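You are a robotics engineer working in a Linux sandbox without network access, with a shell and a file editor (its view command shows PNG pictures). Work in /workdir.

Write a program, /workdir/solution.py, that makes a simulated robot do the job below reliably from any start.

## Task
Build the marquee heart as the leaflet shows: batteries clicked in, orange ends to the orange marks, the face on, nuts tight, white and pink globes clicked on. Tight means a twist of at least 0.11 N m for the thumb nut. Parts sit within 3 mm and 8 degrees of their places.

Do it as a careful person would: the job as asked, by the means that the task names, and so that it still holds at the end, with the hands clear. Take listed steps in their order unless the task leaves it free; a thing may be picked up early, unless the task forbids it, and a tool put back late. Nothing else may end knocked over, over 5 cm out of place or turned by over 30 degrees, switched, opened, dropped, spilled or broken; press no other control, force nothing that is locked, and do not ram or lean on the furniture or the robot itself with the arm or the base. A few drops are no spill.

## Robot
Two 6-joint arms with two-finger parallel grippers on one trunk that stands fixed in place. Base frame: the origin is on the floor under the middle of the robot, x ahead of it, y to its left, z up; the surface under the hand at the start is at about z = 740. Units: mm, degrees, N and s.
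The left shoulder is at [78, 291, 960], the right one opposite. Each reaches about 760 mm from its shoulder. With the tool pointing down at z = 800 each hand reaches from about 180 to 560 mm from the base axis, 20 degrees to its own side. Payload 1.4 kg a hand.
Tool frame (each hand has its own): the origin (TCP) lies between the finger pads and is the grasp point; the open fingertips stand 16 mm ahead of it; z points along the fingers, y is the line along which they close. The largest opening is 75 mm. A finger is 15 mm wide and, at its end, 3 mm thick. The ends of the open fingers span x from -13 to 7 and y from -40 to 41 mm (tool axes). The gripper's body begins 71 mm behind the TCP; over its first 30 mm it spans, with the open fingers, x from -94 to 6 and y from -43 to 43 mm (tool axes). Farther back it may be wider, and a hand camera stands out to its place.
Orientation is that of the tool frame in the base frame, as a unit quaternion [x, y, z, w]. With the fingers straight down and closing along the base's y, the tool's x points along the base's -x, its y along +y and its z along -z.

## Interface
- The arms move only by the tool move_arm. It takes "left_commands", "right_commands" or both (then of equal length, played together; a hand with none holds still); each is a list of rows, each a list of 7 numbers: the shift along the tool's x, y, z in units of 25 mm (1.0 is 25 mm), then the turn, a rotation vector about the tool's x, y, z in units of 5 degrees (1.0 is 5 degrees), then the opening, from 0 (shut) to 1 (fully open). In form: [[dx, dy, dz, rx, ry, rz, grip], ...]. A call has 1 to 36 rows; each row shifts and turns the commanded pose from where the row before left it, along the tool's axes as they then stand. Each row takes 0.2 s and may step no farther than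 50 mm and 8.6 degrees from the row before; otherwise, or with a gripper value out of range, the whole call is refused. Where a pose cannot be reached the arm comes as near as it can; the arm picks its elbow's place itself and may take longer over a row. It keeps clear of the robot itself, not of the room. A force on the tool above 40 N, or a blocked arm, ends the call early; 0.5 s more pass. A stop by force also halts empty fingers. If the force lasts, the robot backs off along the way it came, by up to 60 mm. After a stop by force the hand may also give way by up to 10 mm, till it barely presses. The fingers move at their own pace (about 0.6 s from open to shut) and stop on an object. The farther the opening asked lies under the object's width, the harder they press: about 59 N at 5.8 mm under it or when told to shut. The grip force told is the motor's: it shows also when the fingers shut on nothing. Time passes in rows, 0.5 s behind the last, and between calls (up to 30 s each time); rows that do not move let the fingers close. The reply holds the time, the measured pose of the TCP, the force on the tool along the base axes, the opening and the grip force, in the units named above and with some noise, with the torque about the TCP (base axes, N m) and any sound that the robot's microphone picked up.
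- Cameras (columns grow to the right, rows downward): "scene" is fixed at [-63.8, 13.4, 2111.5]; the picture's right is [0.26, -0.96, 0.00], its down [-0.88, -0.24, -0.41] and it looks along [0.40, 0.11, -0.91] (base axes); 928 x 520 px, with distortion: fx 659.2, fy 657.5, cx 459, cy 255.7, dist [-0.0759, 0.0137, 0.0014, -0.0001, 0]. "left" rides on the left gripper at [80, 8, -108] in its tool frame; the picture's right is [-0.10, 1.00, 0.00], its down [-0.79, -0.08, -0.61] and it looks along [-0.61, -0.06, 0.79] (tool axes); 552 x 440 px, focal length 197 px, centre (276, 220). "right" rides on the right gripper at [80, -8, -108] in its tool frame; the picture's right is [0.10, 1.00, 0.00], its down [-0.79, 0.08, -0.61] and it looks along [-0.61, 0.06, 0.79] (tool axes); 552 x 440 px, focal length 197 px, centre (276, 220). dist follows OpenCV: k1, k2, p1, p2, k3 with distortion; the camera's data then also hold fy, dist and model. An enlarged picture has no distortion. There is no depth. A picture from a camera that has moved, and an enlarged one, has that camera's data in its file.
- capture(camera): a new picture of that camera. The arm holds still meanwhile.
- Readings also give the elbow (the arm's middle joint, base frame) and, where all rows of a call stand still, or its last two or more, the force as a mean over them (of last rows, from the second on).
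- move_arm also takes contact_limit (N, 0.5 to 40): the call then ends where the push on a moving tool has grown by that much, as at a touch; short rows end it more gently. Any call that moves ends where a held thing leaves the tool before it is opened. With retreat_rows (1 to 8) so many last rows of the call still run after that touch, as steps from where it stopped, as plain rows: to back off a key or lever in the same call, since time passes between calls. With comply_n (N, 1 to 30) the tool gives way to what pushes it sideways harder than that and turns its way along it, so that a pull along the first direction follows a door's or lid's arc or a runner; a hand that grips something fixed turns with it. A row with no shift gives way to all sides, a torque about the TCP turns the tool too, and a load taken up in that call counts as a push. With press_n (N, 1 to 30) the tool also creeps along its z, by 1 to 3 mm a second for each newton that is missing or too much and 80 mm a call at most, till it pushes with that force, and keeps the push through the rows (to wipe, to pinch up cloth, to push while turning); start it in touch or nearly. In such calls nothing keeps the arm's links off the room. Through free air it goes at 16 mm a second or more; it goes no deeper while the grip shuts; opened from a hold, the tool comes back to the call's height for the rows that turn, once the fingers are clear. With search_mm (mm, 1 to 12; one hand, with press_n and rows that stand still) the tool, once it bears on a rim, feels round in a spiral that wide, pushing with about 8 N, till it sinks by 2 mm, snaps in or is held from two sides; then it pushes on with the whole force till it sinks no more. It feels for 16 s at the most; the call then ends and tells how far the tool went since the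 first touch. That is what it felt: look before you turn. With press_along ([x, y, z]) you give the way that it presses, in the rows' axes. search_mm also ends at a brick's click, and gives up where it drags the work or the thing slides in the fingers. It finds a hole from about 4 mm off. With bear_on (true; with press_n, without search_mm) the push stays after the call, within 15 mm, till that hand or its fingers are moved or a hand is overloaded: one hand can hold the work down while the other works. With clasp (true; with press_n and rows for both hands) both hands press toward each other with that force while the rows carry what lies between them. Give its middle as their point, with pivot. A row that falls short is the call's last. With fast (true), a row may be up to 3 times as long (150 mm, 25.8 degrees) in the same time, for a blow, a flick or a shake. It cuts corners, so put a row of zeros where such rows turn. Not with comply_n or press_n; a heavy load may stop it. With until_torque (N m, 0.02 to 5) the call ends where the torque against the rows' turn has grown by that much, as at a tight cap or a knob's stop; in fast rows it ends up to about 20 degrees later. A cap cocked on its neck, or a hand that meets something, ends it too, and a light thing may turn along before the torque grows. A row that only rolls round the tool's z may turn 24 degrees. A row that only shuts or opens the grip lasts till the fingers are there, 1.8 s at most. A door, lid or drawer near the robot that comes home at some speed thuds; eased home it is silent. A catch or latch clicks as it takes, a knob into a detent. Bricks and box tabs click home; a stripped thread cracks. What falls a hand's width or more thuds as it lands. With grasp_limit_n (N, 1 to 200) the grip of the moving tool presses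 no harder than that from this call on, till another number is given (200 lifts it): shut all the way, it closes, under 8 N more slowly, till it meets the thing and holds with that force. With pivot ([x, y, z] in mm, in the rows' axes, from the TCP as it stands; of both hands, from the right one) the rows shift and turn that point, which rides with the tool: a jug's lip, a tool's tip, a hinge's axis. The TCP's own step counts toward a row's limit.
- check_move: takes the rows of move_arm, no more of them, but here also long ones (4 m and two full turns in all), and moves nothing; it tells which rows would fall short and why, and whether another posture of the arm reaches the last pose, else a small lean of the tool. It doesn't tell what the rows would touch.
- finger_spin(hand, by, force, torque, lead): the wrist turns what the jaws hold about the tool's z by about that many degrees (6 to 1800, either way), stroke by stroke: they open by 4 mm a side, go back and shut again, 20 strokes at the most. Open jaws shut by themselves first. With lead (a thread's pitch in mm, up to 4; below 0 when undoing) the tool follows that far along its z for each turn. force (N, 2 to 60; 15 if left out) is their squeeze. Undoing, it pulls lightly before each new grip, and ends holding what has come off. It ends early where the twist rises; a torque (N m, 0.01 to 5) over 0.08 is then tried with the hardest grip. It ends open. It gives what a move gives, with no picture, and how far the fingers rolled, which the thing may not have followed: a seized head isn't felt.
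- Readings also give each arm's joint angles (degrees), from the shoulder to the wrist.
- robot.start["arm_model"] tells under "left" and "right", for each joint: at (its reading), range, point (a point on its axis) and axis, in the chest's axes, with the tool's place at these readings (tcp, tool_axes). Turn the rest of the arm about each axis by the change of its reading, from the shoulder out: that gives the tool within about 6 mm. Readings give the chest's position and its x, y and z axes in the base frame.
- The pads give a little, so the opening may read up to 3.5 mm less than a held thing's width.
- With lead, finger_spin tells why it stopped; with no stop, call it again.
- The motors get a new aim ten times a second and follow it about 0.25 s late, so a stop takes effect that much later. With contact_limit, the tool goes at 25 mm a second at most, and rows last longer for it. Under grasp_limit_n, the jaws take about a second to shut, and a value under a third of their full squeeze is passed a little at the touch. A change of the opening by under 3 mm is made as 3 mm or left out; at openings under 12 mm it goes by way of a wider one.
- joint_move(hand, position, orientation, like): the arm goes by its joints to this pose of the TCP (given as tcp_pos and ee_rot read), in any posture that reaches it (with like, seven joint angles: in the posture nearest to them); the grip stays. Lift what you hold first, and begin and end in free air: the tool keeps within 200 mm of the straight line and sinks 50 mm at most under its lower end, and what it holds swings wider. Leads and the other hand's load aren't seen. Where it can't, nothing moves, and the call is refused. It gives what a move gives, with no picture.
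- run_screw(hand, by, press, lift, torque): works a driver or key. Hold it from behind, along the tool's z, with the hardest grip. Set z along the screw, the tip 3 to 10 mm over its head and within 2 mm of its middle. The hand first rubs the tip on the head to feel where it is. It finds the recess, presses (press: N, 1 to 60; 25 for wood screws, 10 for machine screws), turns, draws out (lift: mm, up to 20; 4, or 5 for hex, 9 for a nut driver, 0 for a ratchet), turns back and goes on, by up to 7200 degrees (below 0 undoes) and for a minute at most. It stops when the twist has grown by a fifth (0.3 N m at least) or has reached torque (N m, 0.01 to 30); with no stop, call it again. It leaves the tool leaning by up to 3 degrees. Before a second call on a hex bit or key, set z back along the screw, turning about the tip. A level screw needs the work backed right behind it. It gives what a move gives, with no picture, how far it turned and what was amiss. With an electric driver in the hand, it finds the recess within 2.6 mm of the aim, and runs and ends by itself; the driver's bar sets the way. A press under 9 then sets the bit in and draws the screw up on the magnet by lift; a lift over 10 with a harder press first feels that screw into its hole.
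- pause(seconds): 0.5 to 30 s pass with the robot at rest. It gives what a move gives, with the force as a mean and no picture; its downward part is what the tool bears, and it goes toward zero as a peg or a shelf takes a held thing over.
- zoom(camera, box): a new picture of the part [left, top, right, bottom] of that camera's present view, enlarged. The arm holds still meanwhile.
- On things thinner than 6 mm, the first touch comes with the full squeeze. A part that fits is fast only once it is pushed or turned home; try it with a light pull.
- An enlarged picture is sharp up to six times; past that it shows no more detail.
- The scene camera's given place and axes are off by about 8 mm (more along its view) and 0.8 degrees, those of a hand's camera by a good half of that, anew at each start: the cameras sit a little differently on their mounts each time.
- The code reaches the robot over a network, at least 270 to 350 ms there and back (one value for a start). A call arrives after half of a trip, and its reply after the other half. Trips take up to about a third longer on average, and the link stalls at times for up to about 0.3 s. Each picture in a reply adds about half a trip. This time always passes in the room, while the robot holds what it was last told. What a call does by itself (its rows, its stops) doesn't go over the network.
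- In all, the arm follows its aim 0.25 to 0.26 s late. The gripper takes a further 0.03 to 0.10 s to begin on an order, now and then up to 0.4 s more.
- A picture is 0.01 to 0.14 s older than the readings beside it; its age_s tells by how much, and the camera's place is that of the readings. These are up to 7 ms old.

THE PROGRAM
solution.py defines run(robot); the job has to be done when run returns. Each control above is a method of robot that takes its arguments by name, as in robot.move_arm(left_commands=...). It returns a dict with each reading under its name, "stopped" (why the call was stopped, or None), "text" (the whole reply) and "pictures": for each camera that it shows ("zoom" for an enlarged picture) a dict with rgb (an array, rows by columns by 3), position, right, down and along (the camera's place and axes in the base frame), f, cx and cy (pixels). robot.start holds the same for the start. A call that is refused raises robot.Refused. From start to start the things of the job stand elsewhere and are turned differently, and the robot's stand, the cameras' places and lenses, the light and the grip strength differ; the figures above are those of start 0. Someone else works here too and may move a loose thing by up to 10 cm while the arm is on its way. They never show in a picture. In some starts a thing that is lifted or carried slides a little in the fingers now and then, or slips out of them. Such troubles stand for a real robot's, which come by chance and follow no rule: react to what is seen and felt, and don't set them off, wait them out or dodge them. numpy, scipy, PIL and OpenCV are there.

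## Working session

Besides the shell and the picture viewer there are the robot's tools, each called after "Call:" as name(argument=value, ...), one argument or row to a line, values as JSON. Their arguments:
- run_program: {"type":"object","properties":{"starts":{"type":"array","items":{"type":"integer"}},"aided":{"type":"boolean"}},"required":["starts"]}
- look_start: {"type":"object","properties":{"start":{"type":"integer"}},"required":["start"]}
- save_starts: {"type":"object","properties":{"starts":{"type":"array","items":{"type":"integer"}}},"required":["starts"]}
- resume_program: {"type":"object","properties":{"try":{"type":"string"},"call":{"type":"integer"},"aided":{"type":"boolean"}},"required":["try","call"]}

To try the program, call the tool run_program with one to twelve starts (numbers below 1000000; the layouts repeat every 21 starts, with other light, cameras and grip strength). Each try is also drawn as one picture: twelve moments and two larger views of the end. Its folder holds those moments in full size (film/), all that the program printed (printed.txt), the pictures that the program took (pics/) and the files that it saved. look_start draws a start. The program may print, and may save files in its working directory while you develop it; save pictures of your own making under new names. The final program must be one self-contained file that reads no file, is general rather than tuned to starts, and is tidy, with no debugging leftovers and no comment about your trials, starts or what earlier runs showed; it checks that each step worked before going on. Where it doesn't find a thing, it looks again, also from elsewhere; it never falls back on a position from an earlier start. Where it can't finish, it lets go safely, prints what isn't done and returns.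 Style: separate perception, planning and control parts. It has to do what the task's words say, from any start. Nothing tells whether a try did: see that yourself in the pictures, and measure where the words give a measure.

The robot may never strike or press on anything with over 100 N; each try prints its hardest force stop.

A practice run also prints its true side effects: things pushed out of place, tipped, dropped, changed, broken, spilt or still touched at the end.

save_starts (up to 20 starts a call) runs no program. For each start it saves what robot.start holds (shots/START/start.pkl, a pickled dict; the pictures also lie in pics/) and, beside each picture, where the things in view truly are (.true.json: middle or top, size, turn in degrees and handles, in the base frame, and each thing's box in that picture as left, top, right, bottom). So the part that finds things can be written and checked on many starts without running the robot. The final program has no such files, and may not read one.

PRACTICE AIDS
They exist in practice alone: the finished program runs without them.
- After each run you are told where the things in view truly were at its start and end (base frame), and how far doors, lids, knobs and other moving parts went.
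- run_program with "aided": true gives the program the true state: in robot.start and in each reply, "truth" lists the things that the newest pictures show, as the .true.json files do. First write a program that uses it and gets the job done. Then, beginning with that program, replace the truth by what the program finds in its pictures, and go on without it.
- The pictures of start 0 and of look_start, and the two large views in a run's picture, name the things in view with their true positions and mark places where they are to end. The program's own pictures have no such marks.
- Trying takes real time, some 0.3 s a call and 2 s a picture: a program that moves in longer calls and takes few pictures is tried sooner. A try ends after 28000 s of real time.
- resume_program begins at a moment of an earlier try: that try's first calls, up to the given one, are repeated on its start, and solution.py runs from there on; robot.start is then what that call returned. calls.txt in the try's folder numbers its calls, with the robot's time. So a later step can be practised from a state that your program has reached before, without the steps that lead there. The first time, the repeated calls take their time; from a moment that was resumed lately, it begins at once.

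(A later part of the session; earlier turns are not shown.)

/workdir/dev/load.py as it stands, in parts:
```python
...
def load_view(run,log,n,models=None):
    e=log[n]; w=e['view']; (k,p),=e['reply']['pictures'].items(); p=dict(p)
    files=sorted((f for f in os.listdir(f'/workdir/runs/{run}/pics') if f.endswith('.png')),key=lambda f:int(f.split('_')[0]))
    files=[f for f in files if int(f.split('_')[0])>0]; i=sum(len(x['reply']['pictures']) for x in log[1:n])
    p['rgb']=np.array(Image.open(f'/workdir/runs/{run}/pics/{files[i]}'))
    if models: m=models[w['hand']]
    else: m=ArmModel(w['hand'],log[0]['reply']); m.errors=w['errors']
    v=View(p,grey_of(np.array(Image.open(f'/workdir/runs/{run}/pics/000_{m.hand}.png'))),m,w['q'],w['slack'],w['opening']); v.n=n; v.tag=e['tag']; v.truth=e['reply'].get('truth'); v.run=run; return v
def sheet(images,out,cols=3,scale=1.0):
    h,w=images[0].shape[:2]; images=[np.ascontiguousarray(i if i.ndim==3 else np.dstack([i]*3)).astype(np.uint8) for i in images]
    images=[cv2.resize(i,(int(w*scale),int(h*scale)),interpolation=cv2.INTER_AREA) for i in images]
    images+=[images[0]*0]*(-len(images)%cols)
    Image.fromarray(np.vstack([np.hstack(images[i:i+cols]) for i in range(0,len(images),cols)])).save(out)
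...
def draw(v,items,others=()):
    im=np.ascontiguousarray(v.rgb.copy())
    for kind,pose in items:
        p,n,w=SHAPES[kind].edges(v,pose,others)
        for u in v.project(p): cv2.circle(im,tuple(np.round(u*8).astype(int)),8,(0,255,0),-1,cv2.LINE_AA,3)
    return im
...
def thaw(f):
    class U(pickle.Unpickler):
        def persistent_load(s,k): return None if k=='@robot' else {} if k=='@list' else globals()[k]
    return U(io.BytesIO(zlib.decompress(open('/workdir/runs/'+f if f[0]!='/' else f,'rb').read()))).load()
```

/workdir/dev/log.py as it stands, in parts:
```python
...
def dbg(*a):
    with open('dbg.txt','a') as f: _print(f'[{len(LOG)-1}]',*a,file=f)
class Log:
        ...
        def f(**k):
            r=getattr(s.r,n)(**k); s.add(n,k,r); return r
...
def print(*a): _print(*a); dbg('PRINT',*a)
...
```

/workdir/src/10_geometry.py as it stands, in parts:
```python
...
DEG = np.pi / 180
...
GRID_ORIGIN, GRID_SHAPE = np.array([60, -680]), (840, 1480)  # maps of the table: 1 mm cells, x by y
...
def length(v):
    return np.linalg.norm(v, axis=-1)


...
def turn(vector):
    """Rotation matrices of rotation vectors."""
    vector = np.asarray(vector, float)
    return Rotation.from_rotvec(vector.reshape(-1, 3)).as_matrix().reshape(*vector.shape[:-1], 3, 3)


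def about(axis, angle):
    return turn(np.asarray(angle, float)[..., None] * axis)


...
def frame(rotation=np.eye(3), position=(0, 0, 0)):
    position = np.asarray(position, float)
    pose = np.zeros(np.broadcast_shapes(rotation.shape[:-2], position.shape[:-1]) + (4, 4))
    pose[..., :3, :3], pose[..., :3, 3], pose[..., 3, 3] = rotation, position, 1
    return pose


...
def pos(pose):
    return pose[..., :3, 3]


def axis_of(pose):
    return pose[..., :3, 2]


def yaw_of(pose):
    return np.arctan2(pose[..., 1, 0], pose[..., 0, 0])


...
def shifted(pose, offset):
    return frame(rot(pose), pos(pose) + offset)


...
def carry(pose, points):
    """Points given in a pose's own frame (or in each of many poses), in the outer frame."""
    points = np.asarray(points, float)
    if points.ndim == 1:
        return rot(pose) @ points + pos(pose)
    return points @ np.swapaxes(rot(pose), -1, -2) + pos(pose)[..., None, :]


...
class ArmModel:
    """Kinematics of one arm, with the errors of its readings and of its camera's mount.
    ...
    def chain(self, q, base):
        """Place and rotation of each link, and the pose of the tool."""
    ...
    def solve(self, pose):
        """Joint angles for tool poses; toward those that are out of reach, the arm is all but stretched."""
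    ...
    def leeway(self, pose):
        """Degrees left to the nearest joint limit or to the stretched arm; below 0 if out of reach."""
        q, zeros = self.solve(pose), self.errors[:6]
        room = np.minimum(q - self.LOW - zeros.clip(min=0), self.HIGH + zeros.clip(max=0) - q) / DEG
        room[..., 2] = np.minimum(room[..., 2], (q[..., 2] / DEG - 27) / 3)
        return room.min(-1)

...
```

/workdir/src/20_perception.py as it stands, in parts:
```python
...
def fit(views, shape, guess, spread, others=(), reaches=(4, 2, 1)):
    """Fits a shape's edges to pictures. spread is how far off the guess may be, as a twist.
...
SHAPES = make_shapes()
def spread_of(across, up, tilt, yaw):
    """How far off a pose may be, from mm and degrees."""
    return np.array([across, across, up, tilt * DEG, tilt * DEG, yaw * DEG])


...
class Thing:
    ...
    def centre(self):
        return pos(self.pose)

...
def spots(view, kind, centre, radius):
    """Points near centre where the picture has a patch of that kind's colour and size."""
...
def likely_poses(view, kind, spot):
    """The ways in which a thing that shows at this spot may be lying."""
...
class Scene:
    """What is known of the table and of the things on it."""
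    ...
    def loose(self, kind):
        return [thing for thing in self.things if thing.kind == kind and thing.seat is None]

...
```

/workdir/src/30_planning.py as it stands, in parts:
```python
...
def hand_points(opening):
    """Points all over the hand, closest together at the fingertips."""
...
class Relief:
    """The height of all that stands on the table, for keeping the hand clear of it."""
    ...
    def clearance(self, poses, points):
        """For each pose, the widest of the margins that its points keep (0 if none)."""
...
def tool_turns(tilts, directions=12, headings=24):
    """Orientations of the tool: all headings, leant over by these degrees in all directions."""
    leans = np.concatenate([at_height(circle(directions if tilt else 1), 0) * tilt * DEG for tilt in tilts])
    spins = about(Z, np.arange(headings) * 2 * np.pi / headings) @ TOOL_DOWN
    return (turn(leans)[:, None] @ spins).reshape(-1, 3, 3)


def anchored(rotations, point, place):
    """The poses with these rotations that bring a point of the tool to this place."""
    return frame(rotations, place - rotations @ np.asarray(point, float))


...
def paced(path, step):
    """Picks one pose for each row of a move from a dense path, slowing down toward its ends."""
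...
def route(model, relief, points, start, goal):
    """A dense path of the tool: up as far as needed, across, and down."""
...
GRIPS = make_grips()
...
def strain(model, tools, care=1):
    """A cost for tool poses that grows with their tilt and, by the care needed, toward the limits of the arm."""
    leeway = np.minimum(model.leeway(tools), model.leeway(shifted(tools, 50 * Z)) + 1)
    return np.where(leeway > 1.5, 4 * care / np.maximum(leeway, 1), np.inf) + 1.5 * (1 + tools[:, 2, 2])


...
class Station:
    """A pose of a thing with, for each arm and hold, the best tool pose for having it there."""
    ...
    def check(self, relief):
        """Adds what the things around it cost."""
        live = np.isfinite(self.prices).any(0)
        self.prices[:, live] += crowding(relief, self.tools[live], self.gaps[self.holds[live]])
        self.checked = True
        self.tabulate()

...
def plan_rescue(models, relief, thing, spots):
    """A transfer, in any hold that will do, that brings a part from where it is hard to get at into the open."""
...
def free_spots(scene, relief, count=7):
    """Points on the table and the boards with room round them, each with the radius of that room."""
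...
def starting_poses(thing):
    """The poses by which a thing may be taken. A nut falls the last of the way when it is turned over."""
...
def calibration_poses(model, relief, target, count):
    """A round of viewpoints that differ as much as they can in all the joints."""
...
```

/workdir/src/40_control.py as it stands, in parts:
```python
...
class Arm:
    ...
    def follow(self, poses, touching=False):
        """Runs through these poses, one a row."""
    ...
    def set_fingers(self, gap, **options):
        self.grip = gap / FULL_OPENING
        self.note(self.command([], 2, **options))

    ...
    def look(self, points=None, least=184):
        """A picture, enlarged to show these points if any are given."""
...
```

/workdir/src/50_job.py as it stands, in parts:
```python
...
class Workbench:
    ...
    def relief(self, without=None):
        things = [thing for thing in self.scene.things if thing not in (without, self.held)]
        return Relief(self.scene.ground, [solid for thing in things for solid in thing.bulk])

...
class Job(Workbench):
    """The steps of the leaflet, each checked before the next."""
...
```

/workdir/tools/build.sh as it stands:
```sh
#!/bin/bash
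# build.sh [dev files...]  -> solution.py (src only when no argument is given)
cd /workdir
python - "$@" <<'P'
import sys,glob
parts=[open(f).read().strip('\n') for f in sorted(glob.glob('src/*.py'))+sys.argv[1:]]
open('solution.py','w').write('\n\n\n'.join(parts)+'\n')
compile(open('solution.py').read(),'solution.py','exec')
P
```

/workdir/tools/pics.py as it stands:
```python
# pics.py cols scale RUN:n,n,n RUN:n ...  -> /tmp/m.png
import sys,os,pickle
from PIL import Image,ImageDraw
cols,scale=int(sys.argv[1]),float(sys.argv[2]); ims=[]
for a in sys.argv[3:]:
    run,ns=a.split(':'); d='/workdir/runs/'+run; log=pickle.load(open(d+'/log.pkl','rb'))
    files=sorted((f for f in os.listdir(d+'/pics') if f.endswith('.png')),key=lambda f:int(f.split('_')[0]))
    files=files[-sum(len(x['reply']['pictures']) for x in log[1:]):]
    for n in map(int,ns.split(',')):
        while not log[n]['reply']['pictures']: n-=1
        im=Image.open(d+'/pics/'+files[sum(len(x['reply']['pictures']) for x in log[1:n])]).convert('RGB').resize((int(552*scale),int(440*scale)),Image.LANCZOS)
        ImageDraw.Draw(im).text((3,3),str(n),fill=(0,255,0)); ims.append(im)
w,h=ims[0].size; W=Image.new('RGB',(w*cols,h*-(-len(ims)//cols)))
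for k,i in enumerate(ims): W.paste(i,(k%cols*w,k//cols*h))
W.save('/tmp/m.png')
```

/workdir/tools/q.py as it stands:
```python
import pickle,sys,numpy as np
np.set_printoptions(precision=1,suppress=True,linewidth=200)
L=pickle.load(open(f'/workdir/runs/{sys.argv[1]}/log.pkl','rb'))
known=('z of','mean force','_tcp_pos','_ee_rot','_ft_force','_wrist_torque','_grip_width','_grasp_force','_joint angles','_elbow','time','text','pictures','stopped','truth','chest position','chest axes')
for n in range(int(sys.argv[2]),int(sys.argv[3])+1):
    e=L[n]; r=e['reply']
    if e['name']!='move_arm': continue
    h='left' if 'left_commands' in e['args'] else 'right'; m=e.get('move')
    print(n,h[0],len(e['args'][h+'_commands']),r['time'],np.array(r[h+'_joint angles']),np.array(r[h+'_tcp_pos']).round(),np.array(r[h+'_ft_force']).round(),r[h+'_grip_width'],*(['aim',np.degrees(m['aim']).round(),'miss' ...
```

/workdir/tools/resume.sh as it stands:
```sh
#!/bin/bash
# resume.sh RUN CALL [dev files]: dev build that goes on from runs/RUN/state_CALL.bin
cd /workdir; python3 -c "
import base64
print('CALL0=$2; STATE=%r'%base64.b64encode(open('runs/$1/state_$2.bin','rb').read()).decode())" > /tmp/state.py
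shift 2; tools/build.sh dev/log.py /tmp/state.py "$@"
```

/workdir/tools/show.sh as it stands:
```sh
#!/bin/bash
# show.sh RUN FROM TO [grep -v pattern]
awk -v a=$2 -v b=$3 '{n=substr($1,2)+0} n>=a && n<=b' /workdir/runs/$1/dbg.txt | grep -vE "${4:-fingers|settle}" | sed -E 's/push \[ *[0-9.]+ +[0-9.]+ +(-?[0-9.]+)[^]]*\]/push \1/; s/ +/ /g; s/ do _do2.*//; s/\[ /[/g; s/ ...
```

View /tmp/m.png

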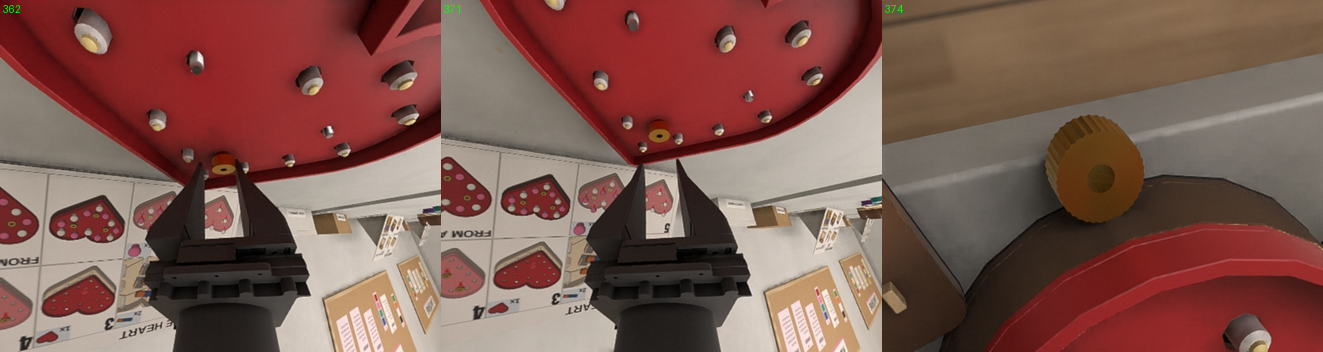

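```bash
cd /workdir && cat > /tmp/a.py <<'E'
exec(open('/workdir/dev/load.py').read())
j=thaw('021_start210/state_372.bin'); L=pickle.load(open('/workdir/runs/021_start210/log.pkl','rb'))
g=L[373]['move']['goal']; R=j.relief(); P=hand_points(75)
p=paced(route(j.arm.model,R,P,j.arm.pose,g),40)
for T in [j.arm.pose,*p]:
    W=carry(T,P); print(pos(T).round(),(j.arm.model.solve(T)/DEG).round(),R.clearance(T[None],P),'low',W[:,2].min().round(),'lee',j.arm.model.leeway(T).round(1))
print(j.arm.friction/DEG,j.arm.doubt)
E
OMP_NUM_THREADS=1 python /tmp/a.py
```

```text
[601. 184. 832.] [-15.  67.  38.  56.  23. -49.] [18] low 815.0 lee 3.6
[584. 172. 831.] [-17.  63.  44.  55.  23. -48.] [18] low 814.0 lee 5.8
[561. 155. 830.] [-19.  60.  51.  54.  22. -47.] [18] low 812.0 lee 8.0
[533. 134. 829.] [-22.  57.  57.  54.  22. -47.] [18] low 809.0 lee 9.9
[499. 109. 828.] [-26.  54.  62.  55.  21. -47.] [18] low 806.0 lee 11.5
[471.  88. 826.] [-30.  53.  64.  57.  21. -47.] [18] low 803.0 lee 12.4
[443.  67. 825.] [-34.  52.  65.  59.  20. -47.] [18] low 801.0 lee 12.8
[415.  46. 824.] [-38.  52.  66.  61.  20. -47.] [18] low 798.0 lee 12.9
[386.  25. 822.] [-42.  53.  65.  65.  19. -48.] [18] low 796.0 lee 12.5
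[358.   4. 821.] [-46.  55.  62.  69.  19. -49.] [18] low 793.0 lee 11.7
[347.  -5. 820.] [-48.  56.  61.  70.  18. -49.] [18] low 792.0 lee 11.3
[347.  -5. 820.] [-48.  56.  61.  70.  18. -49.] [18] low 792.0 lee 11.3
[0.19 0.71 0.38 0.19 0.27 0.31] [0.06 0.06 0.06 0.06 0.06 0.06]
```

```bash
cd /workdir && cat >> /tmp/a.py <<'E'
m=j.arm.model; T=m.chain(j.arm.aim,m.nominal_base)[2]
print((m.errors/np.r_[[DEG]*10,1,1,1,[DEG]*3,1,1,1,[DEG]*3]).round(2))
for r in np.array(L[373]['args']['left_commands']):
    T=T@frame(turn(r[3:6]*5*DEG),r[:3]*25); print(pos(T).round(),r.round(2))
for n in (371,374,376,378): print(n,[(t['name'][:7],t['centre'],t['tilt'],t['yaw']) for t in L[n]['reply']['truth'] if 'heart' in t['name']])
print(L[373]['reply']['text'][:900])
E
OMP_NUM_THREADS=1 python /tmp/a.py | tail -n +14; ls runs/021_start210/film
```

```text
[  0.09  -0.47   0.09  -5.81   0.14  -0.73   0.    -0.02  -0.07  -0.26   2.86   1.14  -0.17  -0.04   0.39  -0.02 -15.42  -1.24   1.76  -0.02  -0.78   0.  ]
[575. 175. 827.] [ 1.05 -0.14 -0.15  0.01  0.37  0.8   1.  ]
[552. 159. 827.] [ 1.   -0.02 -0.46 -0.01  0.3   0.69  1.  ]
[523. 140. 826.] [ 1.28 -0.08 -0.55 -0.07  0.38  0.89  1.  ]
[489. 117. 826.] [ 1.52 -0.21 -0.61 -0.13  0.42  1.07  1.  ]
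[461.  98. 826.] [ 1.23 -0.33 -0.47 -0.12  0.29  0.75  1.  ]
[433.  78. 826.] [ 1.21 -0.39 -0.44 -0.16  0.27  0.87  1.  ]
[403.  61. 817.] [ 1.36 -0.47 -0.04 -0.4   0.42  0.96  1.  ]
[379.  39. 820.] [ 1.01 -0.64 -0.52 -0.13  0.11  0.81  1.  ]
[352.  20. 820.] [ 1.1  -0.64 -0.4  -0.27  0.19  0.85  1.  ]
[342.  12. 820.] [ 0.42 -0.29 -0.16 -0.12  0.07  0.34  1.  ]
[343.  13. 824.] [-0.09  0.1  -0.11  0.03 -0.09 -0.01  1.  ]
[343.  13. 824.] [0. 0. 0. 0. 0. 0. 1.]
371 [('heart b', [553.0, 188.0, 758.0], 0, 93.0), ('red hea', [554.0, 188.0, 775.0], 0, 93.0)]
374 [('heart b', [435.0, 73.0, 758.0], 0, 82.0), ('red hea', [435.0, 72.0, 775.0], 0, 82.0)]
376 [('heart b', [435.0, 73.0, 758.0], 0, 82.0), ('red hea', [435.0, 72.0, 775.0], 0, 82.0)]
378 [('heart b', [435.0, 73.0, 758.0], 0, 82.0), ('red hea', [435.0, 72.0, 775.0], 0, 82.0)]
time: 728.8
left_tcp_pos: [344.9, 20.5, 824.3]
left_ee_rot: [0.02, 0.979, 0.199, 0.049]
left_ft_force: [-1.9, 3.1, -0.7]
left_wrist_torque: [0.08, -0.02, -0.06]
left_grip_width: 74.8
left_grasp_force: 0.2
left_joint angles: [48.1, 55.5, 0.0, 61.3, 76.6, 109.6, 48.0]
left_elbow: [219.1, 122.8, 1109.1]
right_tcp_pos: [250.5, -389.3, 1017.9]
right_ee_rot: [0.241, 0.964, -0.024, 0.105]
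right_ft_force: [-0.5, -0.7, 0.1]
right_wrist_torque: [-0.02, -0.02, -0.01]
right_grip_width: 31.1
right_grasp_force: 0.1
right_joint angles: [-25.4, -14.6, 0.0, 107.7, 74.4, 90.3, 2.7]
right_elbow: [18.1, -280.2, 1216.1]
left joints allow a turn about the tool's z of: [170.0, -70.0]
chest position: [-0.0, -0.0, 960.0]
chest axes: [[1.0, 0.0, 0.0], [0.0, 1.0, 0.0], [0.0, 0.0, 1.0]]
heard: thud, thud
00_0s.png
01_40s.png
02_120s.png
03_187s.png
04_266s.png
05_366s.png
06_572s.png
07_786s.png
08_971s.png
09_1139s.png
10_1404s.png
11_1608s.png
```

```bash
cd /workdir && python - <<'E'
import pickle
L=pickle.load(open('/workdir/runs/021_start210/log.pkl','rb'))
open('/workdir/dev/e_dip.py','w').write('''GOAL=np.array(%r)
def main(robot):
    j=Job(robot); a=j.arm; start=a.pose; R=j.relief()
    path=route(a.model,R,hand_points(75),start,GOAL)
    def where(tag):
        r=robot.zoom(camera='scene',box=[300,120,620,300]); dbg(tag,pos(a.pose),[(t['centre'],t['yaw']) for t in r['truth'] if 'face' in t['name']])
    a.set_fingers(75); n=len(path)//2
    a.follow(paced(path[:n],8)); where('slow half'); a.look()
    a.follow(paced(path[n:],8)); where('slow end'); a.look()
    for up in (16,12,8,4,0,-4):
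        a.follow(paced(path[::-1],10)); where('back')
        ramp=np.minimum(length(pos(path)-pos(start)),up)[:,None]*Z
        a.set_fingers(31); a.grip=1.
        a.follow(paced(shifted(path,ramp),40)); where(f'fast {up}')
'''%L[373]['move']['goal'].tolist())
E
tools/resume.sh 021_start210 372 dev/e_dip.py
```

```text
(no output)
```

Call:
resume_program(
  try="021_start210",
  call=372,
  aided=true,
)

```text
start 210: the program ran to its end; ended at 825 s after 37 calls; force stops 0; side effects: heart parts board tipped; heart back on the floor; heart face on the floor; heart globe on the floor; heart globe on the floor; heart globe on the floor; picture: runs/022_start210/film.png
truly, at the start (base frame, mm): heart back box middle [556.0, 187.0, 758.0], turned 93.0 degrees; red heart face middle [478.0, 476.0, 749.0], turned 71.0 degrees; white globe middle [335.0, 189.0, 752.0], turned 165.0 degrees; pink globe middle [493.0, -180.0, 760.0], turned 10.0 degrees; white globe middle [470.0, 33.0, 752.0], turned 81.0 degrees; pink globe middle [401.0, -79.0, 760.0], turned 93.0 degrees; white globe middle [396.0, 126.0, 752.0], turned 163.0 degrees; pink globe middle [421.0, -294.0, 752.0], turned -86.0 degrees; white globe middle [330.0, -107.0, 752.0], turned -143.0 degrees; pink globe middle [362.0, -216.0, 752.0], turned -124.0 degrees; white globe middle [377.0, 256.0, 752.0], turned -19.0 degrees; pink globe middle [356.0, -269.0, 752.0], turned -180.0 degrees; white globe middle [742.0, -119.0, 752.0], turned -42.0 degrees; pink globe middle [500.0, -37.0, 759.0], turned -5.0 degrees; battery middle [386.0, 19.0, 755.0], turned 0.0 degrees; battery middle [386.0, -25.0, 755.0], turned 0.0 degrees
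truly, at the end (base frame, mm):
```

```bash
cd /workdir && cat runs/022_start210/dbg.txt | cut -c1-150; ls runs/022_start210/pics | grep png | head -8; python tools/q.py 022_start210 1 12 | cut -c1-170
```

```text
[1] fingers 75 -> 74.8 0.1
[3] slow half [483.56  96.22 825.02] [([554.0, 188.0, 775.0], 93.0)]
[6] slow end [348.54  -5.24 822.26] [([554.0, 188.0, 775.0], 93.0)]
[9] back [604.22 180.43 838.18] [([554.0, 188.0, 775.0], 93.0)]
[10] fingers 31 -> 29.9 0.0
[12] fast 16 [346.03  -1.87 834.15] [([554.0, 188.0, 775.0], 93.0)]
[14] back [604.94 181.18 837.06] [([554.0, 188.0, 775.0], 93.0)]
[15] fingers 31 -> 32.7 0.2
[17] fast 12 [345.24  -1.52 829.45] [([554.0, 188.0, 775.0], 93.0)]
[19] back [606.03 179.8  837.65] [([554.0, 188.0, 775.0], 93.0)]
[20] fingers 31 -> 32.7 0.0
[21] SOUND thud, thud, thud
[22] fast 8 [346.95   1.11 829.43] [([438.0, 71.0, 775.0], 76.0)]
[24] back [601.41 182.86 826.8 ] []
[25] fingers 31 -> 32.7 0.1
[27] fast 4 [347.75   4.26 819.82] []
[29] back [602.5  182.02 830.14] []
[30] fingers 31 -> 29.9 0.0
[31] SOUND thud, thud, thud, thud
[32] fast 0 [343.79   0.42 812.17] []
[34] back [602.19 181.06 831.84] [([760.0, 394.0, 35.0], 16.0)]
[35] fingers 31 -> 31.1 0.1
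[37] fast -4 [341.15   1.92 808.69] [([760.0, 394.0, 35.0], 16.0)]
417_zoom.png
420_zoom.png
421_left.png
423_zoom.png
424_left.png
427_zoom.png
430_zoom.png
432_zoom.png
1 l 2 727.0 [ 15.4  65.9   0.   38.1  62.1 113.4  47.9] [592. 191. 827.] [ 2. -0. -1.] 74.8 
2 l 20 731.9 [ 28.6  53.7   0.   62.5  61.8 110.7  45.3] [476. 107. 821.] [ 0. -0. -0.] 74.8 aim [-29.  53.  63.  62.  21. -46.] miss [ 1.  0. -2.] 
5 l 22 738.2 [ 48.3  55.6   0.   60.4  76.3 108.4  48.3] [345.  13. 825.] [-3.  4.  1.] 74.8 aim [-48.  56.  61.  76.  18. -48.] miss [ 2. -0.  2.] 
8 l 33 746.6 [ 15.5  68.    0.   33.7  64.2 113.4  47.6] [596. 188. 828.] [ 5. -2.  2.] 74.8 aim [-15.  67.  38.  62.  23. -48.] miss [ 4. -4.  6.] 
10 l 2 749.9 [ 15.5  67.4   0.   36.1  62.9 113.5  47.7] [594. 190. 823.] [ 1. -0.  0.] 29.9 
11 l 12 753.1 [ 48.2  54.7   0.   59.4  78.9 108.5  47.9] [343.  16. 838.] [-3.  4.  0.] 74.8 aim [-48.  55.  59.  79.  18. -48.] miss [-1.  3. -2.] 
```

```bash
cd /workdir; grep FAILED runs/021_start216/dbg.txt | head -3 | cut -c1-160; python tools/q.py 021_start216 36 60 | cut -c1-140; tools/show.sh 021_start221 0 2000 | grep -E "stock|no hand|refresh nut|plan nut|SEARCH" | cut -c1-130 | head -24;  tools/show.sh 021_start213 1200 2000 | grep -E "no hand|refresh|SEARCH" | cut -c1-130 | head -5
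```

```text
[52] FAILED there is no free way < route go calibrate get_ready persist prepare build run run
[102] FAILED there is no free way < route go calibrate get_ready persist prepare build run run
[152] FAILED there is no free way < route go calibrate get_ready persist prepare build run run
38 r 7 48.8 [-3.2 21.3  0.  87.5 80.7 90.3 -2.8] [ 343. -319.  954.] [4. 0. 1.] 75.0 aim [-3. 21. 88. 81. -0. -3.] miss [-1.  1.  1.] 
41 r 15 61.1 [50.3 40.5  0.  71.7 42.9 71.2  8.9] [332. 121. 898.] [-4. -3. -0.] 75.0 aim [50. 41. 71. 43. 19.  9.] miss [-1. -1.  1.] 
43 r 17 66.1 [ 48.7  44.1   0.   83.   28.6  71.  112.5] [347. 167. 858.] [-0.  1.  0.] 75.0 aim [ 49.  44.  83.  28.  19. 113.] miss [ 1. -
45 r 7 69.1 [ 55.9  33.4   0.  109.7  -4.1  87.4 101.6] [311. 162. 846.] [ 2.  3. -0.] 75.0 aim [ 56.  33. 110.  -4.   2. 101.] miss [-0.  0
47 r 30 76.7 [ 66.6  40.    0.   87.1  22.   93.5 -84.2] [324. 173. 856.] [ 1.  2. -1.] 75.0 aim [ 67.  40.  87.  22.  -3. -84.] miss [ 1. -
49 r 7 79.7 [  60.6    7.     0.   117.6   14.3   90.4 -104.7] [321.  74. 959.] [ 2.  3. -0.] 75.0 aim [  60.    6.  118.   15.   -0. -105.]
51 r 7 82.7 [ 71.1  59.5   0.   45.8  58.  103.4 -81. ] [317. 202. 869.] [-2. -8. -1.] 75.0 aim [ 71.  60.  45.  59. -13. -81.] miss [-0.  0
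53 r 26 89.6 [-25.3 -14.9   0.  108.1  75.9  89.7   0.1] [ 243. -385. 1017.] [-1.  1. -3.] 75.0 aim [-25. -14. 107.  76.   0.   0.] miss [-0
54 l 8 92.1 [-18.2  26.1   0.   81.   82.   93.1 -18.1] [346. 418. 953.] [-4. -1. -0.] 75.0 aim [18. 27. 80. 82.  4. 18.] miss [-0.  1. -1.]
57 l 7 95.3 [-7.8 35.6  0.  62.1 75.1 98.  -8.1] [463. 384. 960.] [2. 2. 1.] 75.0 aim [ 8. 36. 62. 75.  8.  8.] miss [ 2. -0.  0.] 
60 l 7 98.6 [ -0.3  40.7   0.   62.1  49.9 104.4 -18.8] [573. 358. 940.] [-5.  0. -1.] 75.0 aim [ 0. 41. 62. 49. 15. 19.] miss [-2.  1. -1.]
[81] stock [array([1., 0., 0.]), array([1., 0., 0.])] [('b', 332, -131, 756, 0.0, .94), ('b', 332, -176, 756, 0.0, .94), ('n', 276
[156] plan nut R pick [274.5 -266.6 761.4] ax [.17 -.01 -.98] place [371.5 189.4 759.6] ax [.43 .25 -.87] rest az 0
[159] refresh nut True [280.2 -266.3 751.5] ax [1. -.07 0.] q.61 1 
[159] plan nut R pick [283.4 -266.5 761.5] ax [-0.3 .02 -.95] place [369.6 186.6 756.3] ax [.61 .51 -.61] rest az 1
[161] refresh nut True [281. -266.4 751.7] ax [1. -.07 .01] q.63 2 
[175] refresh nut True [372.7 191. 746.1] ax [.01 0. -1.] q.94 1 
[176] FAILED no hand can get at it < hover fetch screw_nut_on persist
[176] PRINT nut 1: no hand can get at it
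[176] plan nut R pick [287.3 -328.9 762.4] ax [-.13 -0. -.99] place [356.8 27.6 791.1] ax [-.07 .11 -.99] last
[179] refresh nut True [286.7 -328.1 753.3] ax [-.05 -0. 1.] q.75 1 
[179] plan nut R pick [286.2 -328.1 763.7] ax [.05 0. -1.] place [356.1 28.8 791.2] ax [0. 0. -1.] last
[181] refresh nut True [287.1 -328.4 753.9] ax [-.12 -.01 .99] q.92 2 
[317] plan nut R pick [302.8 -438.4 760.1] ax [0. -0. -1.] place [426.1 -23.5 791.2] ax [0. 0. -1.] last
[320] refresh nut True [304.1 -438.2 751.3] ax [.01 .01 1.] q.97 1 
[320] plan nut R pick [303.4 -439.2 761.7] ax [.06 0.1 -.99] place [426.6 -24.7 791.1] ax [-.05 .12 -.99] last
[322] refresh nut True [303.6 -438.1 751.5] ax [-0. 0. 1.] q.98 2 
[455] refresh nut True [372.6 191.7 746.1] ax [.02 -.01 -1.] q.83 1 
[455] FAILED no hand can get at it < hover fetch screw_nut_on persist
[455] PRINT nut 3: no hand can get at it
[492] SEARCH nut () [[373.0, 192.0, 746.0]]
[495] refresh nut True [372.5 191.7 746.4] ax [.03 -.02 -1.] q.83 1 
[495] FAILED no hand can get at it < hover fetch screw_nut_on persist
[495] PRINT nut 3: no hand can get at it
[532] SEARCH nut () [[373.0, 192.0, 746.0]]
[1231] SEARCH pink globe () [[698.0, 40.0, 751.0]]
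[1234] refresh pink globe True [697.8 40.1 750.9] ax [-.91 -.33 .24] q.95 1 true [706.0, 39.0, 752.0] tilt 75 yaw 19.0
[1234] FAILED no hand can get at it < hover fetch click_in persist
[1234] PRINT pink globe 6: no hand can get at it
[1271] SEARCH pink globe () [[698.0, 40.0, 751.0]]
```

```bash
cd /workdir && tools/show.sh 021_start221 161 175 'settle|push' | cut -c1-120; python tools/pics.py 4 0.6 021_start221:159,161,167,175; cat > /tmp/a.py <<'E'
exec(open('/workdir/dev/load.py').read())
import glob
last=lambda r:max(glob.glob(f'/workdir/runs/{r}/state_*'),key=lambda f:int(f.split('_')[-1][:-4]))
j=thaw(last('021_start221')); t=j.scene.loose('nut')[0]; R=j.relief(t); print(t.centre,t.axis)
for p in starting_poses(t):
    s=Station(j.models,GRIPS['nut'],p); a=np.isfinite(s.prices).sum(1); s.check(R); print(axis_of(p),a,np.isfinite(s.prices).sum(1),np.unique(np.arange(-180,180,7.5)[np.isfinite(s.costs).any(0)]))
j=thaw(last('021_start213')); t=j.scene.loose('pink globe')[0]; R=j.relief(t); print(t.centre,t.axis)
c=np.round(t.centre[:2]-GRID_ORIGIN).astype(int); print(R.heights[c[0]-20:c[0]+40:4,c[1]])
for tilt in range(46,62,2):
    T=anchored(tool_turns([tilt],60,45),(1,0,11.5),t.centre); T=T[np.abs(T[:,2,1])<.4]
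    lee=np.array([np.minimum(m.leeway(T),m.leeway(shifted(T,50*Z))+1) for m in j.models]).max(0); ok=lee>1.5; P=hand_points(35)
    print(tilt,lee.max().round(1),ok.sum(),*([R.clearance(T[ok],P[P[:,2]>-12]).max(),R.clearance(T[ok],P[P[:,2]<=-12]).max()] if ok.any() else []))
print(j.scene.box.centre,yaw_of(j.scene.box.pose)/DEG)
E
OMP_NUM_THREADS=1 python /tmp/a.py
```

```text
[161] refresh nut True [281. -266.4 751.7] ax [1. -.07 .01] q.63 2 
[166] fingers 0 -> 19.6 21.1
[168] hold [-1.6 -0.6 9.1] ax [-.94 0. -.33] q.76 n59 
[170] hold [-1.6 -0.6 9.1] ax [-.94 0. -.33] q.77 n60 
[173] fingers 31.0 -> 30.7 0.1
[175] refresh nut True [372.7 191. 746.1] ax [.01 0. -1.] q.94 1 
[372.66 191.02 746.1 ] [ 0.01  0.   -1.  ]
[ 0.01  0.   -1.  ] [626 114] [0 0] []
[ 0.35  0.   -0.94] [37 18] [0 0] []
[ 0.25  0.25 -0.94] [68 15] [0 0] []
[ 0.    0.35 -0.94] [72 15] [0 0] []
[-0.25  0.25 -0.94] [36  0] [0 0] []
[-0.35  0.   -0.94] [36 16] [0 0] []
[-0.25 -0.25 -0.94] [68 15] [0 0] []
[-0.   -0.35 -0.94] [73 13] [0 0] []
[ 0.25 -0.25 -0.94] [38  0] [0 0] []
[698.18  40.97 750.89] [-0.91 -0.33  0.24]
[0 0 0 0 0 0 0 0 0 0 0 0 0 0 0]
46 -0.6 0
48 2.4 7 0 8
50 4.8 38 3 8
52 6.6 57 3 8
54 8.1 65 3 3
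56 9.3 73 3 0
58 10.4 80 3 0
60 11.3 87 3 0
[472.5  122.57 740.  ] -93.83655970831788
```

View /tmp/m.png

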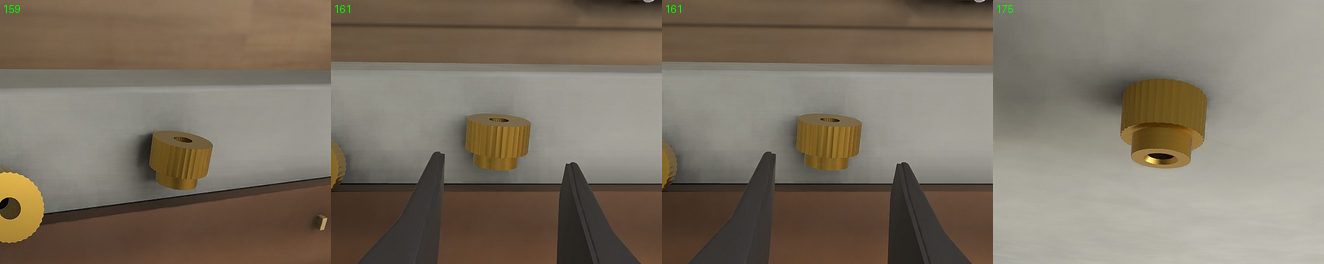

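```bash
cd /workdir && cat >> dev/load.py <<'E'
def states(r): return sorted(_g.glob(f'/workdir/runs/{r}/state_*'),key=lambda f:int(f.split('_')[-1][:-4]))
def log_of(r): return pickle.load(open(f'/workdir/runs/{r}/log.pkl','rb'))
E
cat > /tmp/a.py <<'E'
exec(open('/workdir/dev/load.py').read())
r='021_start221'; L=log_of(r); j=thaw(states(r)[3]); S=j.scene; ims=[]
t=min(S.loose('nut'),key=lambda t:length(t.centre-(280,-266,751))); print(t.centre,t.axis,t.quality)
for n in (159,161):
    v=load_view(r,L,n); sp=spots(v,'nut',t.centre,24); print(sp)
    res=[]
    for g in likely_poses(v,'nut',sp[0]):
        s=fit([v],SHAPES['nut'],g,spread_of(4,5,.7,20),(),(4,2)); s2=fit([v],SHAPES['nut'],s.pose,spread_of(4,5,.7,20),(),(2,1)); s3=fit([v],SHAPES['nut'],s.pose,spread_of(4,5,10,20),(),(3,2,1))
        print(axis_of(g),f'{s.share:.2f} {s.count} | {s2.share:.2f} {s2.count} {pos(s2.pose)} | {s3.share:.2f}',axis_of(s3.pose),pos(s3.pose)); res.append((s3,s2))
    ims+=[draw(v,[('nut',res[k][i].pose)]) for k,i in ((2,1),(8,1),(8,0))]
sheet(ims,'/tmp/m.png',3,.7)
r='021_start213'; j=thaw(states(r)[-1]); t=j.scene.loose('pink globe')[0]; R=j.relief(t); sp=free_spots(j.scene,R); print([(s.tolist(),round(float(x))) for s,x in sp]); p=plan_rescue(j.models,R,t,sp); print(p and pos(p.place))
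E
OMP_NUM_THREADS=1 python /tmp/a.py
```

```text
[ 276.27 -266.74  751.08] [-1.    0.06  0.  ] 1.0
[array([ 280.77, -265.24,  751.08])]
[0. 0. 1.] 0.29 188 | 0.37 184 [ 281.81 -260.91  743.38] | 0.45 [0.03 0.17 0.98] [ 280.53 -262.53  746.41]
[-0. -0. -1.] 0.29 167 | 0.30 166 [ 280.72 -263.    747.76] | 0.39 [ 0.06 -0.1  -0.99] [ 280.32 -263.43  748.55]
[1. 0. 0.] 0.63 85 | 0.61 85 [ 280.26 -266.25  751.47] | 0.62 [ 1.   -0.07  0.01] [ 280.14 -266.43  751.76]
[0.87 0.5  0.  ] 0.28 149 | 0.33 148 [ 282.04 -262.48  746.45] | 0.37 [ 0.77  0.62 -0.12] [ 282.5  -261.77  745.02]
[0.5  0.87 0.  ] 0.43 150 | 0.49 147 [ 281.66 -259.79  742.99] | 0.48 [0.42 0.91 0.01] [ 281.69 -259.73  742.92]
[0. 1. 0.] 0.32 148 | 0.34 149 [ 280.48 -263.28  749.67] | 0.36 [ 0.17  0.98 -0.07] [ 280.55 -263.23  749.65]
[-0.5   0.87  0.  ] 0.27 85 | 0.37 84 [ 279.91 -263.26  747.13] | 0.40 [-0.66  0.75 -0.07] [ 280.02 -263.13  746.79]
[-0.87  0.5   0.  ] 0.35 83 | 0.44 83 [ 277.68 -265.57  750.68] | 0.70 [-0.97  0.21 -0.16] [ 277.42 -265.99  751.38]
[-1.  0.  0.] 0.43 84 | 0.45 84 [ 279.34 -266.07  751.25] | 0.52 [-0.99  0.11 -0.07] [ 278.66 -266.22  751.62]
[-0.87 -0.5   0.  ] 0.33 164 | 0.38 163 [ 281.04 -263.12  747.91] | 0.33 [-0.9  -0.42 -0.03] [ 281.16 -262.39  746.65]
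[-0.5  -0.87  0.  ] 0.21 170 | 0.30 170 [ 280.3  -264.4   748.53] | 0.46 [-0.34 -0.92  0.19] [ 281.88 -260.47  741.79]
[-0. -1.  0.] 0.35 171 | 0.44 178 [ 275.87 -272.03  760.15] | 0.44 [ 0.02 -1.    0.04] [ 276.15 -271.57  759.57]
[ 0.5  -0.87  0.  ] 0.30 157 | 0.37 158 [ 281.18 -264.38  747.11] | 0.46 [ 0.27 -0.96  0.1 ] [ 281.67 -263.45  745.99]
[ 0.87 -0.5   0.  ] 0.34 85 | 0.33 83 [ 281.94 -264.88  748.2 ] | 0.34 [ 0.86 -0.5  -0.08] [ 282.04 -264.05  747.39]
[array([ 280.77, -266.74,  751.08])]
[0. 0. 1.] 0.24 188 | 0.38 177 [ 283.36 -266.72  732.97] | 0.51 [0.12 0.01 0.99] [ 279.64 -266.35  743.78]
[-0. -0. -1.] 0.29 167 | 0.37 166 [ 280.19 -266.51  745.35] | 0.43 [-0.11  0.01 -0.99] [ 278.06 -266.32  749.75]
[1. 0. 0.] 0.62 87 | 0.64 88 [ 281.13 -266.4   751.09] | 0.65 [ 1.   -0.07  0.01] [ 281.08 -266.42  751.33]
[0.87 0.5  0.  ] 0.31 87 | 0.35 88 [ 280.74 -265.63  748.14] | 0.41 [ 0.89  0.43 -0.12] [ 281.53 -265.88  743.95]
[0.5  0.87 0.  ] 0.31 88 | 0.38 87 [ 281.15 -264.57  750.01] | 0.44 [ 0.49  0.86 -0.13] [ 280.87 -264.66  747.68]
[0. 1. 0.] 0.37 86 | 0.40 84 [ 280.75 -265.42  743.94] | 0.45 [-0.2   0.98 -0.07] [ 281.31 -265.75  742.21]
[-0.5   0.87  0.  ] 0.23 86 | 0.34 84 [ 279.87 -265.97  743.97] | 0.36 [-0.65  0.76  0.02] [ 279.32 -265.97  745.13]
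[-0.87  0.5   0.  ] 0.29 86 | 0.32 85 [ 279.8  -266.2   744.83] | 0.35 [-0.92  0.38 -0.01] [ 279.   -266.52  746.21]
[-1.  0.  0.] 0.44 89 | 0.47 90 [ 280.74 -266.48  753.6 ] | 0.49 [-1.    0.07  0.05] [ 281.28 -266.46  751.89]
[-0.87 -0.5   0.  ] 0.31 86 | 0.34 84 [ 280.32 -265.81  743.21] | 0.36 [-0.95 -0.31 -0.05] [ 279.78 -265.74  744.51]
[-0.5  -0.87  0.  ] 0.27 86 | 0.25 84 [ 281.94 -268.38  745.69] | 0.28 [-0.62 -0.79 -0.01] [ 281.53 -268.8   745.91]
[-0. -1.  0.] 0.34 85 | 0.57 80 [ 284.39 -264.52  731.53] | 0.45 [-0.31 -0.94  0.12] [ 282.24 -266.12  738.47]
[ 0.5  -0.87  0.  ] 0.28 87 | 0.41 89 [ 281.08 -268.6   753.76] | 0.45 [ 0.51 -0.86  0.01] [ 280.79 -268.72  754.83]
[ 0.87 -0.5   0.  ] 0.24 86 | 0.36 83 [ 283.86 -267.15  741.82] | 0.35 [ 0.92 -0.4   0.04] [ 283.29 -267.31  744.12]
[([420.0, -328.0, 740.0], 112), ([420.0, -276.0, 740.0], 60), ([380.0, -68.0, 748.0], 36), ([480.0, -68.0, 748.0], 29), ([440.0, 8.0, 740.0], 22), ([480.0, -64.0, 748.0], 32), ([372.0, 72.0, 740.0], 30), ([360.0, 192.0, 740.0], 47), ([420.0, 260.0, 740.0], 62), ([420.0, 328.0, 740.0], 116)]
None
```

View /tmp/m.png

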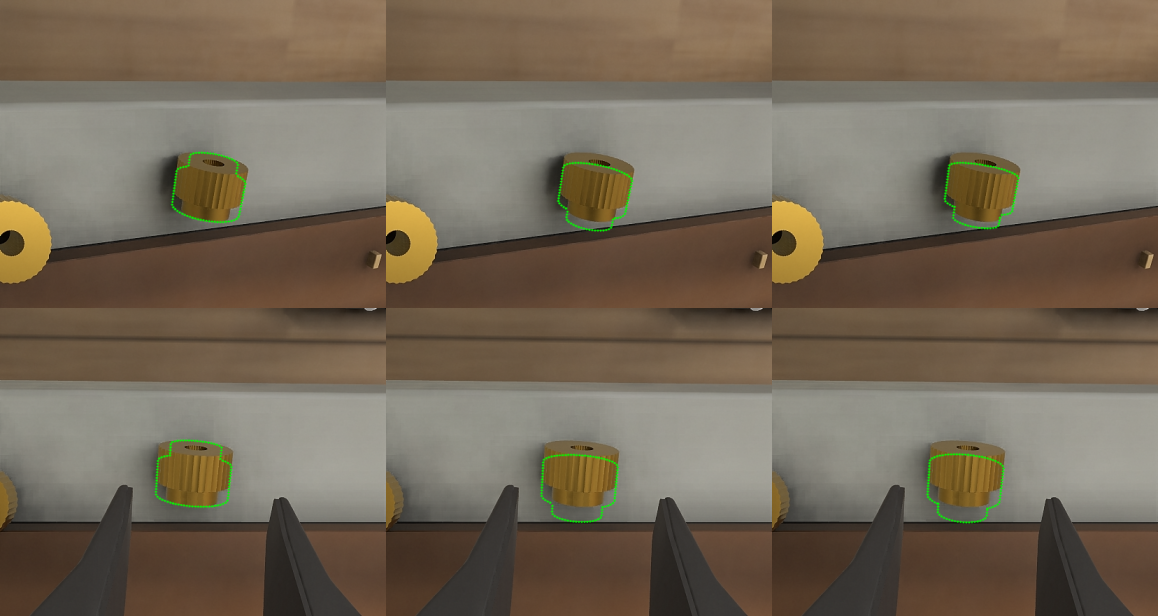

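```bash
cd /workdir && cat > /tmp/a.py <<'E'
exec(open('/workdir/dev/load.py').read())
r='021_start213'; j=thaw(states(r)[-1]); t=j.scene.loose('pink globe')[0]; R=j.relief(t); sp=free_spots(j.scene,R)
_c=crowding
def crowding(R,T,g):
    c=_c(R,T,g); P=hand_points(g[0]); print(len(T),np.isfinite(c).sum(),np.unique(g),np.unique(R.clearance(T,P[P[:,2]>-12]),return_counts=True),np.unique(R.clearance(T,P[P[:,2]<=-12]),return_counts=True), carry(T,P)[...,2].min(1).max(),np.degrees(np.arccos(-T[:,2,2])).min()); return c
p=plan_rescue(j.models,R,t,sp); print(p and pos(p.place))
r='021_start216'; L=log_of(r); m=ArmModel('right',L[0]['reply']); S=Scene(); S.box=Thing('box',frame(about(Z,-88*DEG),(340,213,740))); S.ground=S.walls
R=Relief(S.ground,S.box.bulk); P=hand_points(75)
for T in calibration_poses(m,R,S.box.centre,8): print(pos(T).round(),(m.solve(T)/DEG).round(),m.leeway(T).round())
print((L[51]['move']['q']/DEG).round())
E
OMP_NUM_THREADS=1 python /tmp/a.py
```

```text
1521 0 [35 46] (array([0, 1, 2, 3, 5]), array([1282,   89,   71,   65,   14])) (array([ 0,  1,  2,  3,  5,  8, 12]), array([1458,   14,    5,   13,   12,   17,    2])) 745.7739292698219 47.99999999999999
None
[326. 115. 891.] [50. 39. 75. 42. 19.  9.] 16.0
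[311. 167. 851.] [ 57.  37.  95.  18.   2. 102.] 16.0
[321.  97. 874.] [ 40.  31. 116.  -4.  36.  98.] 20.0
[306. 195. 859.] [ 62.  50.  64.  50. -11. 106.] 12.0
[373. 153. 841.] [41. 70. 42. 59. 39. 74.] 5.0
[310. 195. 860.] [  71.   52.   63.   50.  -13. -110.] 8.0
[315. 167. 852.] [ 67.  37.  93.  19.  -4. -99.] 19.0
[312.  69. 953.] [  61.    6.  119.   15.   -1. -104.] 14.0
[ 71.  59.  46.  58. -13. -81.]
```

```bash
cd /workdir && cat > /tmp/a.py <<'E'
exec(open('/workdir/dev/load.py').read())
r='021_start213'; j=thaw(states(r)[-1]); t=j.scene.loose('pink globe')[0]
for name,R in (('full',j.relief(t)),('ground',Relief(j.scene.ground,[])),('flat',Relief(j.scene.walls,[]))):
  for pt in ((1,0,11.5),(1,0,14),(-3,0,11.5),(-3,0,14)):
    T=anchored(tool_turns(range(44,58,2),60,45),pt,t.centre); T=T[np.abs(T[:,2,1])<.4]
    for a,m in enumerate(j.models):
        ok=np.isfinite(strain(m,T))
        if ok.any(): print(name,pt,a,ok.sum(),[int(np.isfinite(crowding(R,T[ok],np.full(ok.sum(),g))).sum()) for g in (35,46)])
R=j.relief(t); c=np.round(t.centre[:2]-GRID_ORIGIN).astype(int); print(R.heights[c[0]-30:c[0]+61:10,c[1]-60:c[1]+61:20])
E
OMP_NUM_THREADS=1 python /tmp/a.py
```

```text
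full (1, 0, 11.5) 0 240 [0, 0]
full (1, 0, 14) 0 264 [2, 0]
full (-3, 0, 11.5) 0 270 [0, 0]
full (-3, 0, 14) 0 296 [0, 0]
ground (1, 0, 11.5) 0 240 [45, 40]
ground (1, 0, 14) 0 264 [97, 72]
ground (-3, 0, 11.5) 0 270 [3, 3]
ground (-3, 0, 14) 0 296 [26, 21]
flat (1, 0, 11.5) 0 240 [45, 40]
flat (1, 0, 14) 0 264 [98, 73]
flat (-3, 0, 11.5) 0 270 [3, 3]
flat (-3, 0, 14) 0 296 [26, 21]
[[ 0  0  0  0  0  0  0]
 [ 0  0  0  0  0  0  0]
 [ 0  0  0  0  0  0  0]
 [ 0  0  0  0  0  0  0]
 [ 0  0  0  0  0  0  0]
 [ 0  0  0  0  0  0  0]
 [ 0  0  0  0  0  0  0]
 [ 0  0  0  8  8  8  8]
 [ 0  0 19 30 30 30 30]
 [ 0  0 41 52 52 52 52]]
```

```bash
cd /workdir && cat > tools/drift.py <<'E'
# drift.py RUN...: when the box (and loose globes) truly moved
import pickle,sys,re,numpy as np
for run in sys.argv[1:]:
    L=pickle.load(open(f'/workdir/runs/{run}/log.pkl','rb'))
    steps=[(int(m[1]),m[0]) for m in re.findall(r'===== (.*) call (\d+)',open(f'/workdir/runs/{run}/dbg.txt').read())]
    last=None; per={}; jumps=[]
    for n,e in enumerate(L):
        for t in e['reply'].get('truth') or []:
            if 'back' in t['name']:
                c=np.array([*t['centre'][:2],t['yaw']])
                if last is not None:
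                    k=([s for m,s in steps if m<n] or ['stock'])[-1]; k=k[0]+k[-1]; per[k]=per.get(k,0)+c-last
                    if np.hypot(*(c-last)[:2])>5: jumps.append(f'{n}:{(c-last).astype(int)}')
                last=c
    print(run,*[f'{k}{v.astype(int)}' for k,v in per.items() if abs(v).max()>2],'| jumps',*jumps)
E
python tools/drift.py 021_start{211,212,213,215,219,223,224,227} | tr -s ' '
```

```text
021_start211 n1[-2 2 -3] | jumps
021_start212 n3[-21 3 -3] | jumps 481:[-5 2 -3] 487:[-7 1 0]
021_start213 n1[ 7 -16 5] n2[-8 -7 -4] n3[11 4 -5] | jumps
021_start215 n1[-3 12 -5] n2[ 4 -1 2] n3[-12 1 4] | jumps
021_start219 n1[ 8 -3 1] n3[ 3 -4 -2] | jumps
021_start223 n1[ 2 -3 0] n2[ 4 -5 0] n3[ 3 1 -2] | jumps
021_start224 n2[-1 0 -3] n3[-5 2 2] | jumps
021_start227 n2[ 14 -98 -2] n3[-5 -2 -2] | jumps 324:[-4 -6 3] 330:[-4 -4 2] 336:[-4 -4 2] 354:[-6 -2 2] 356:[-8 -9 2] 357:[ 62 -72 -21]
```

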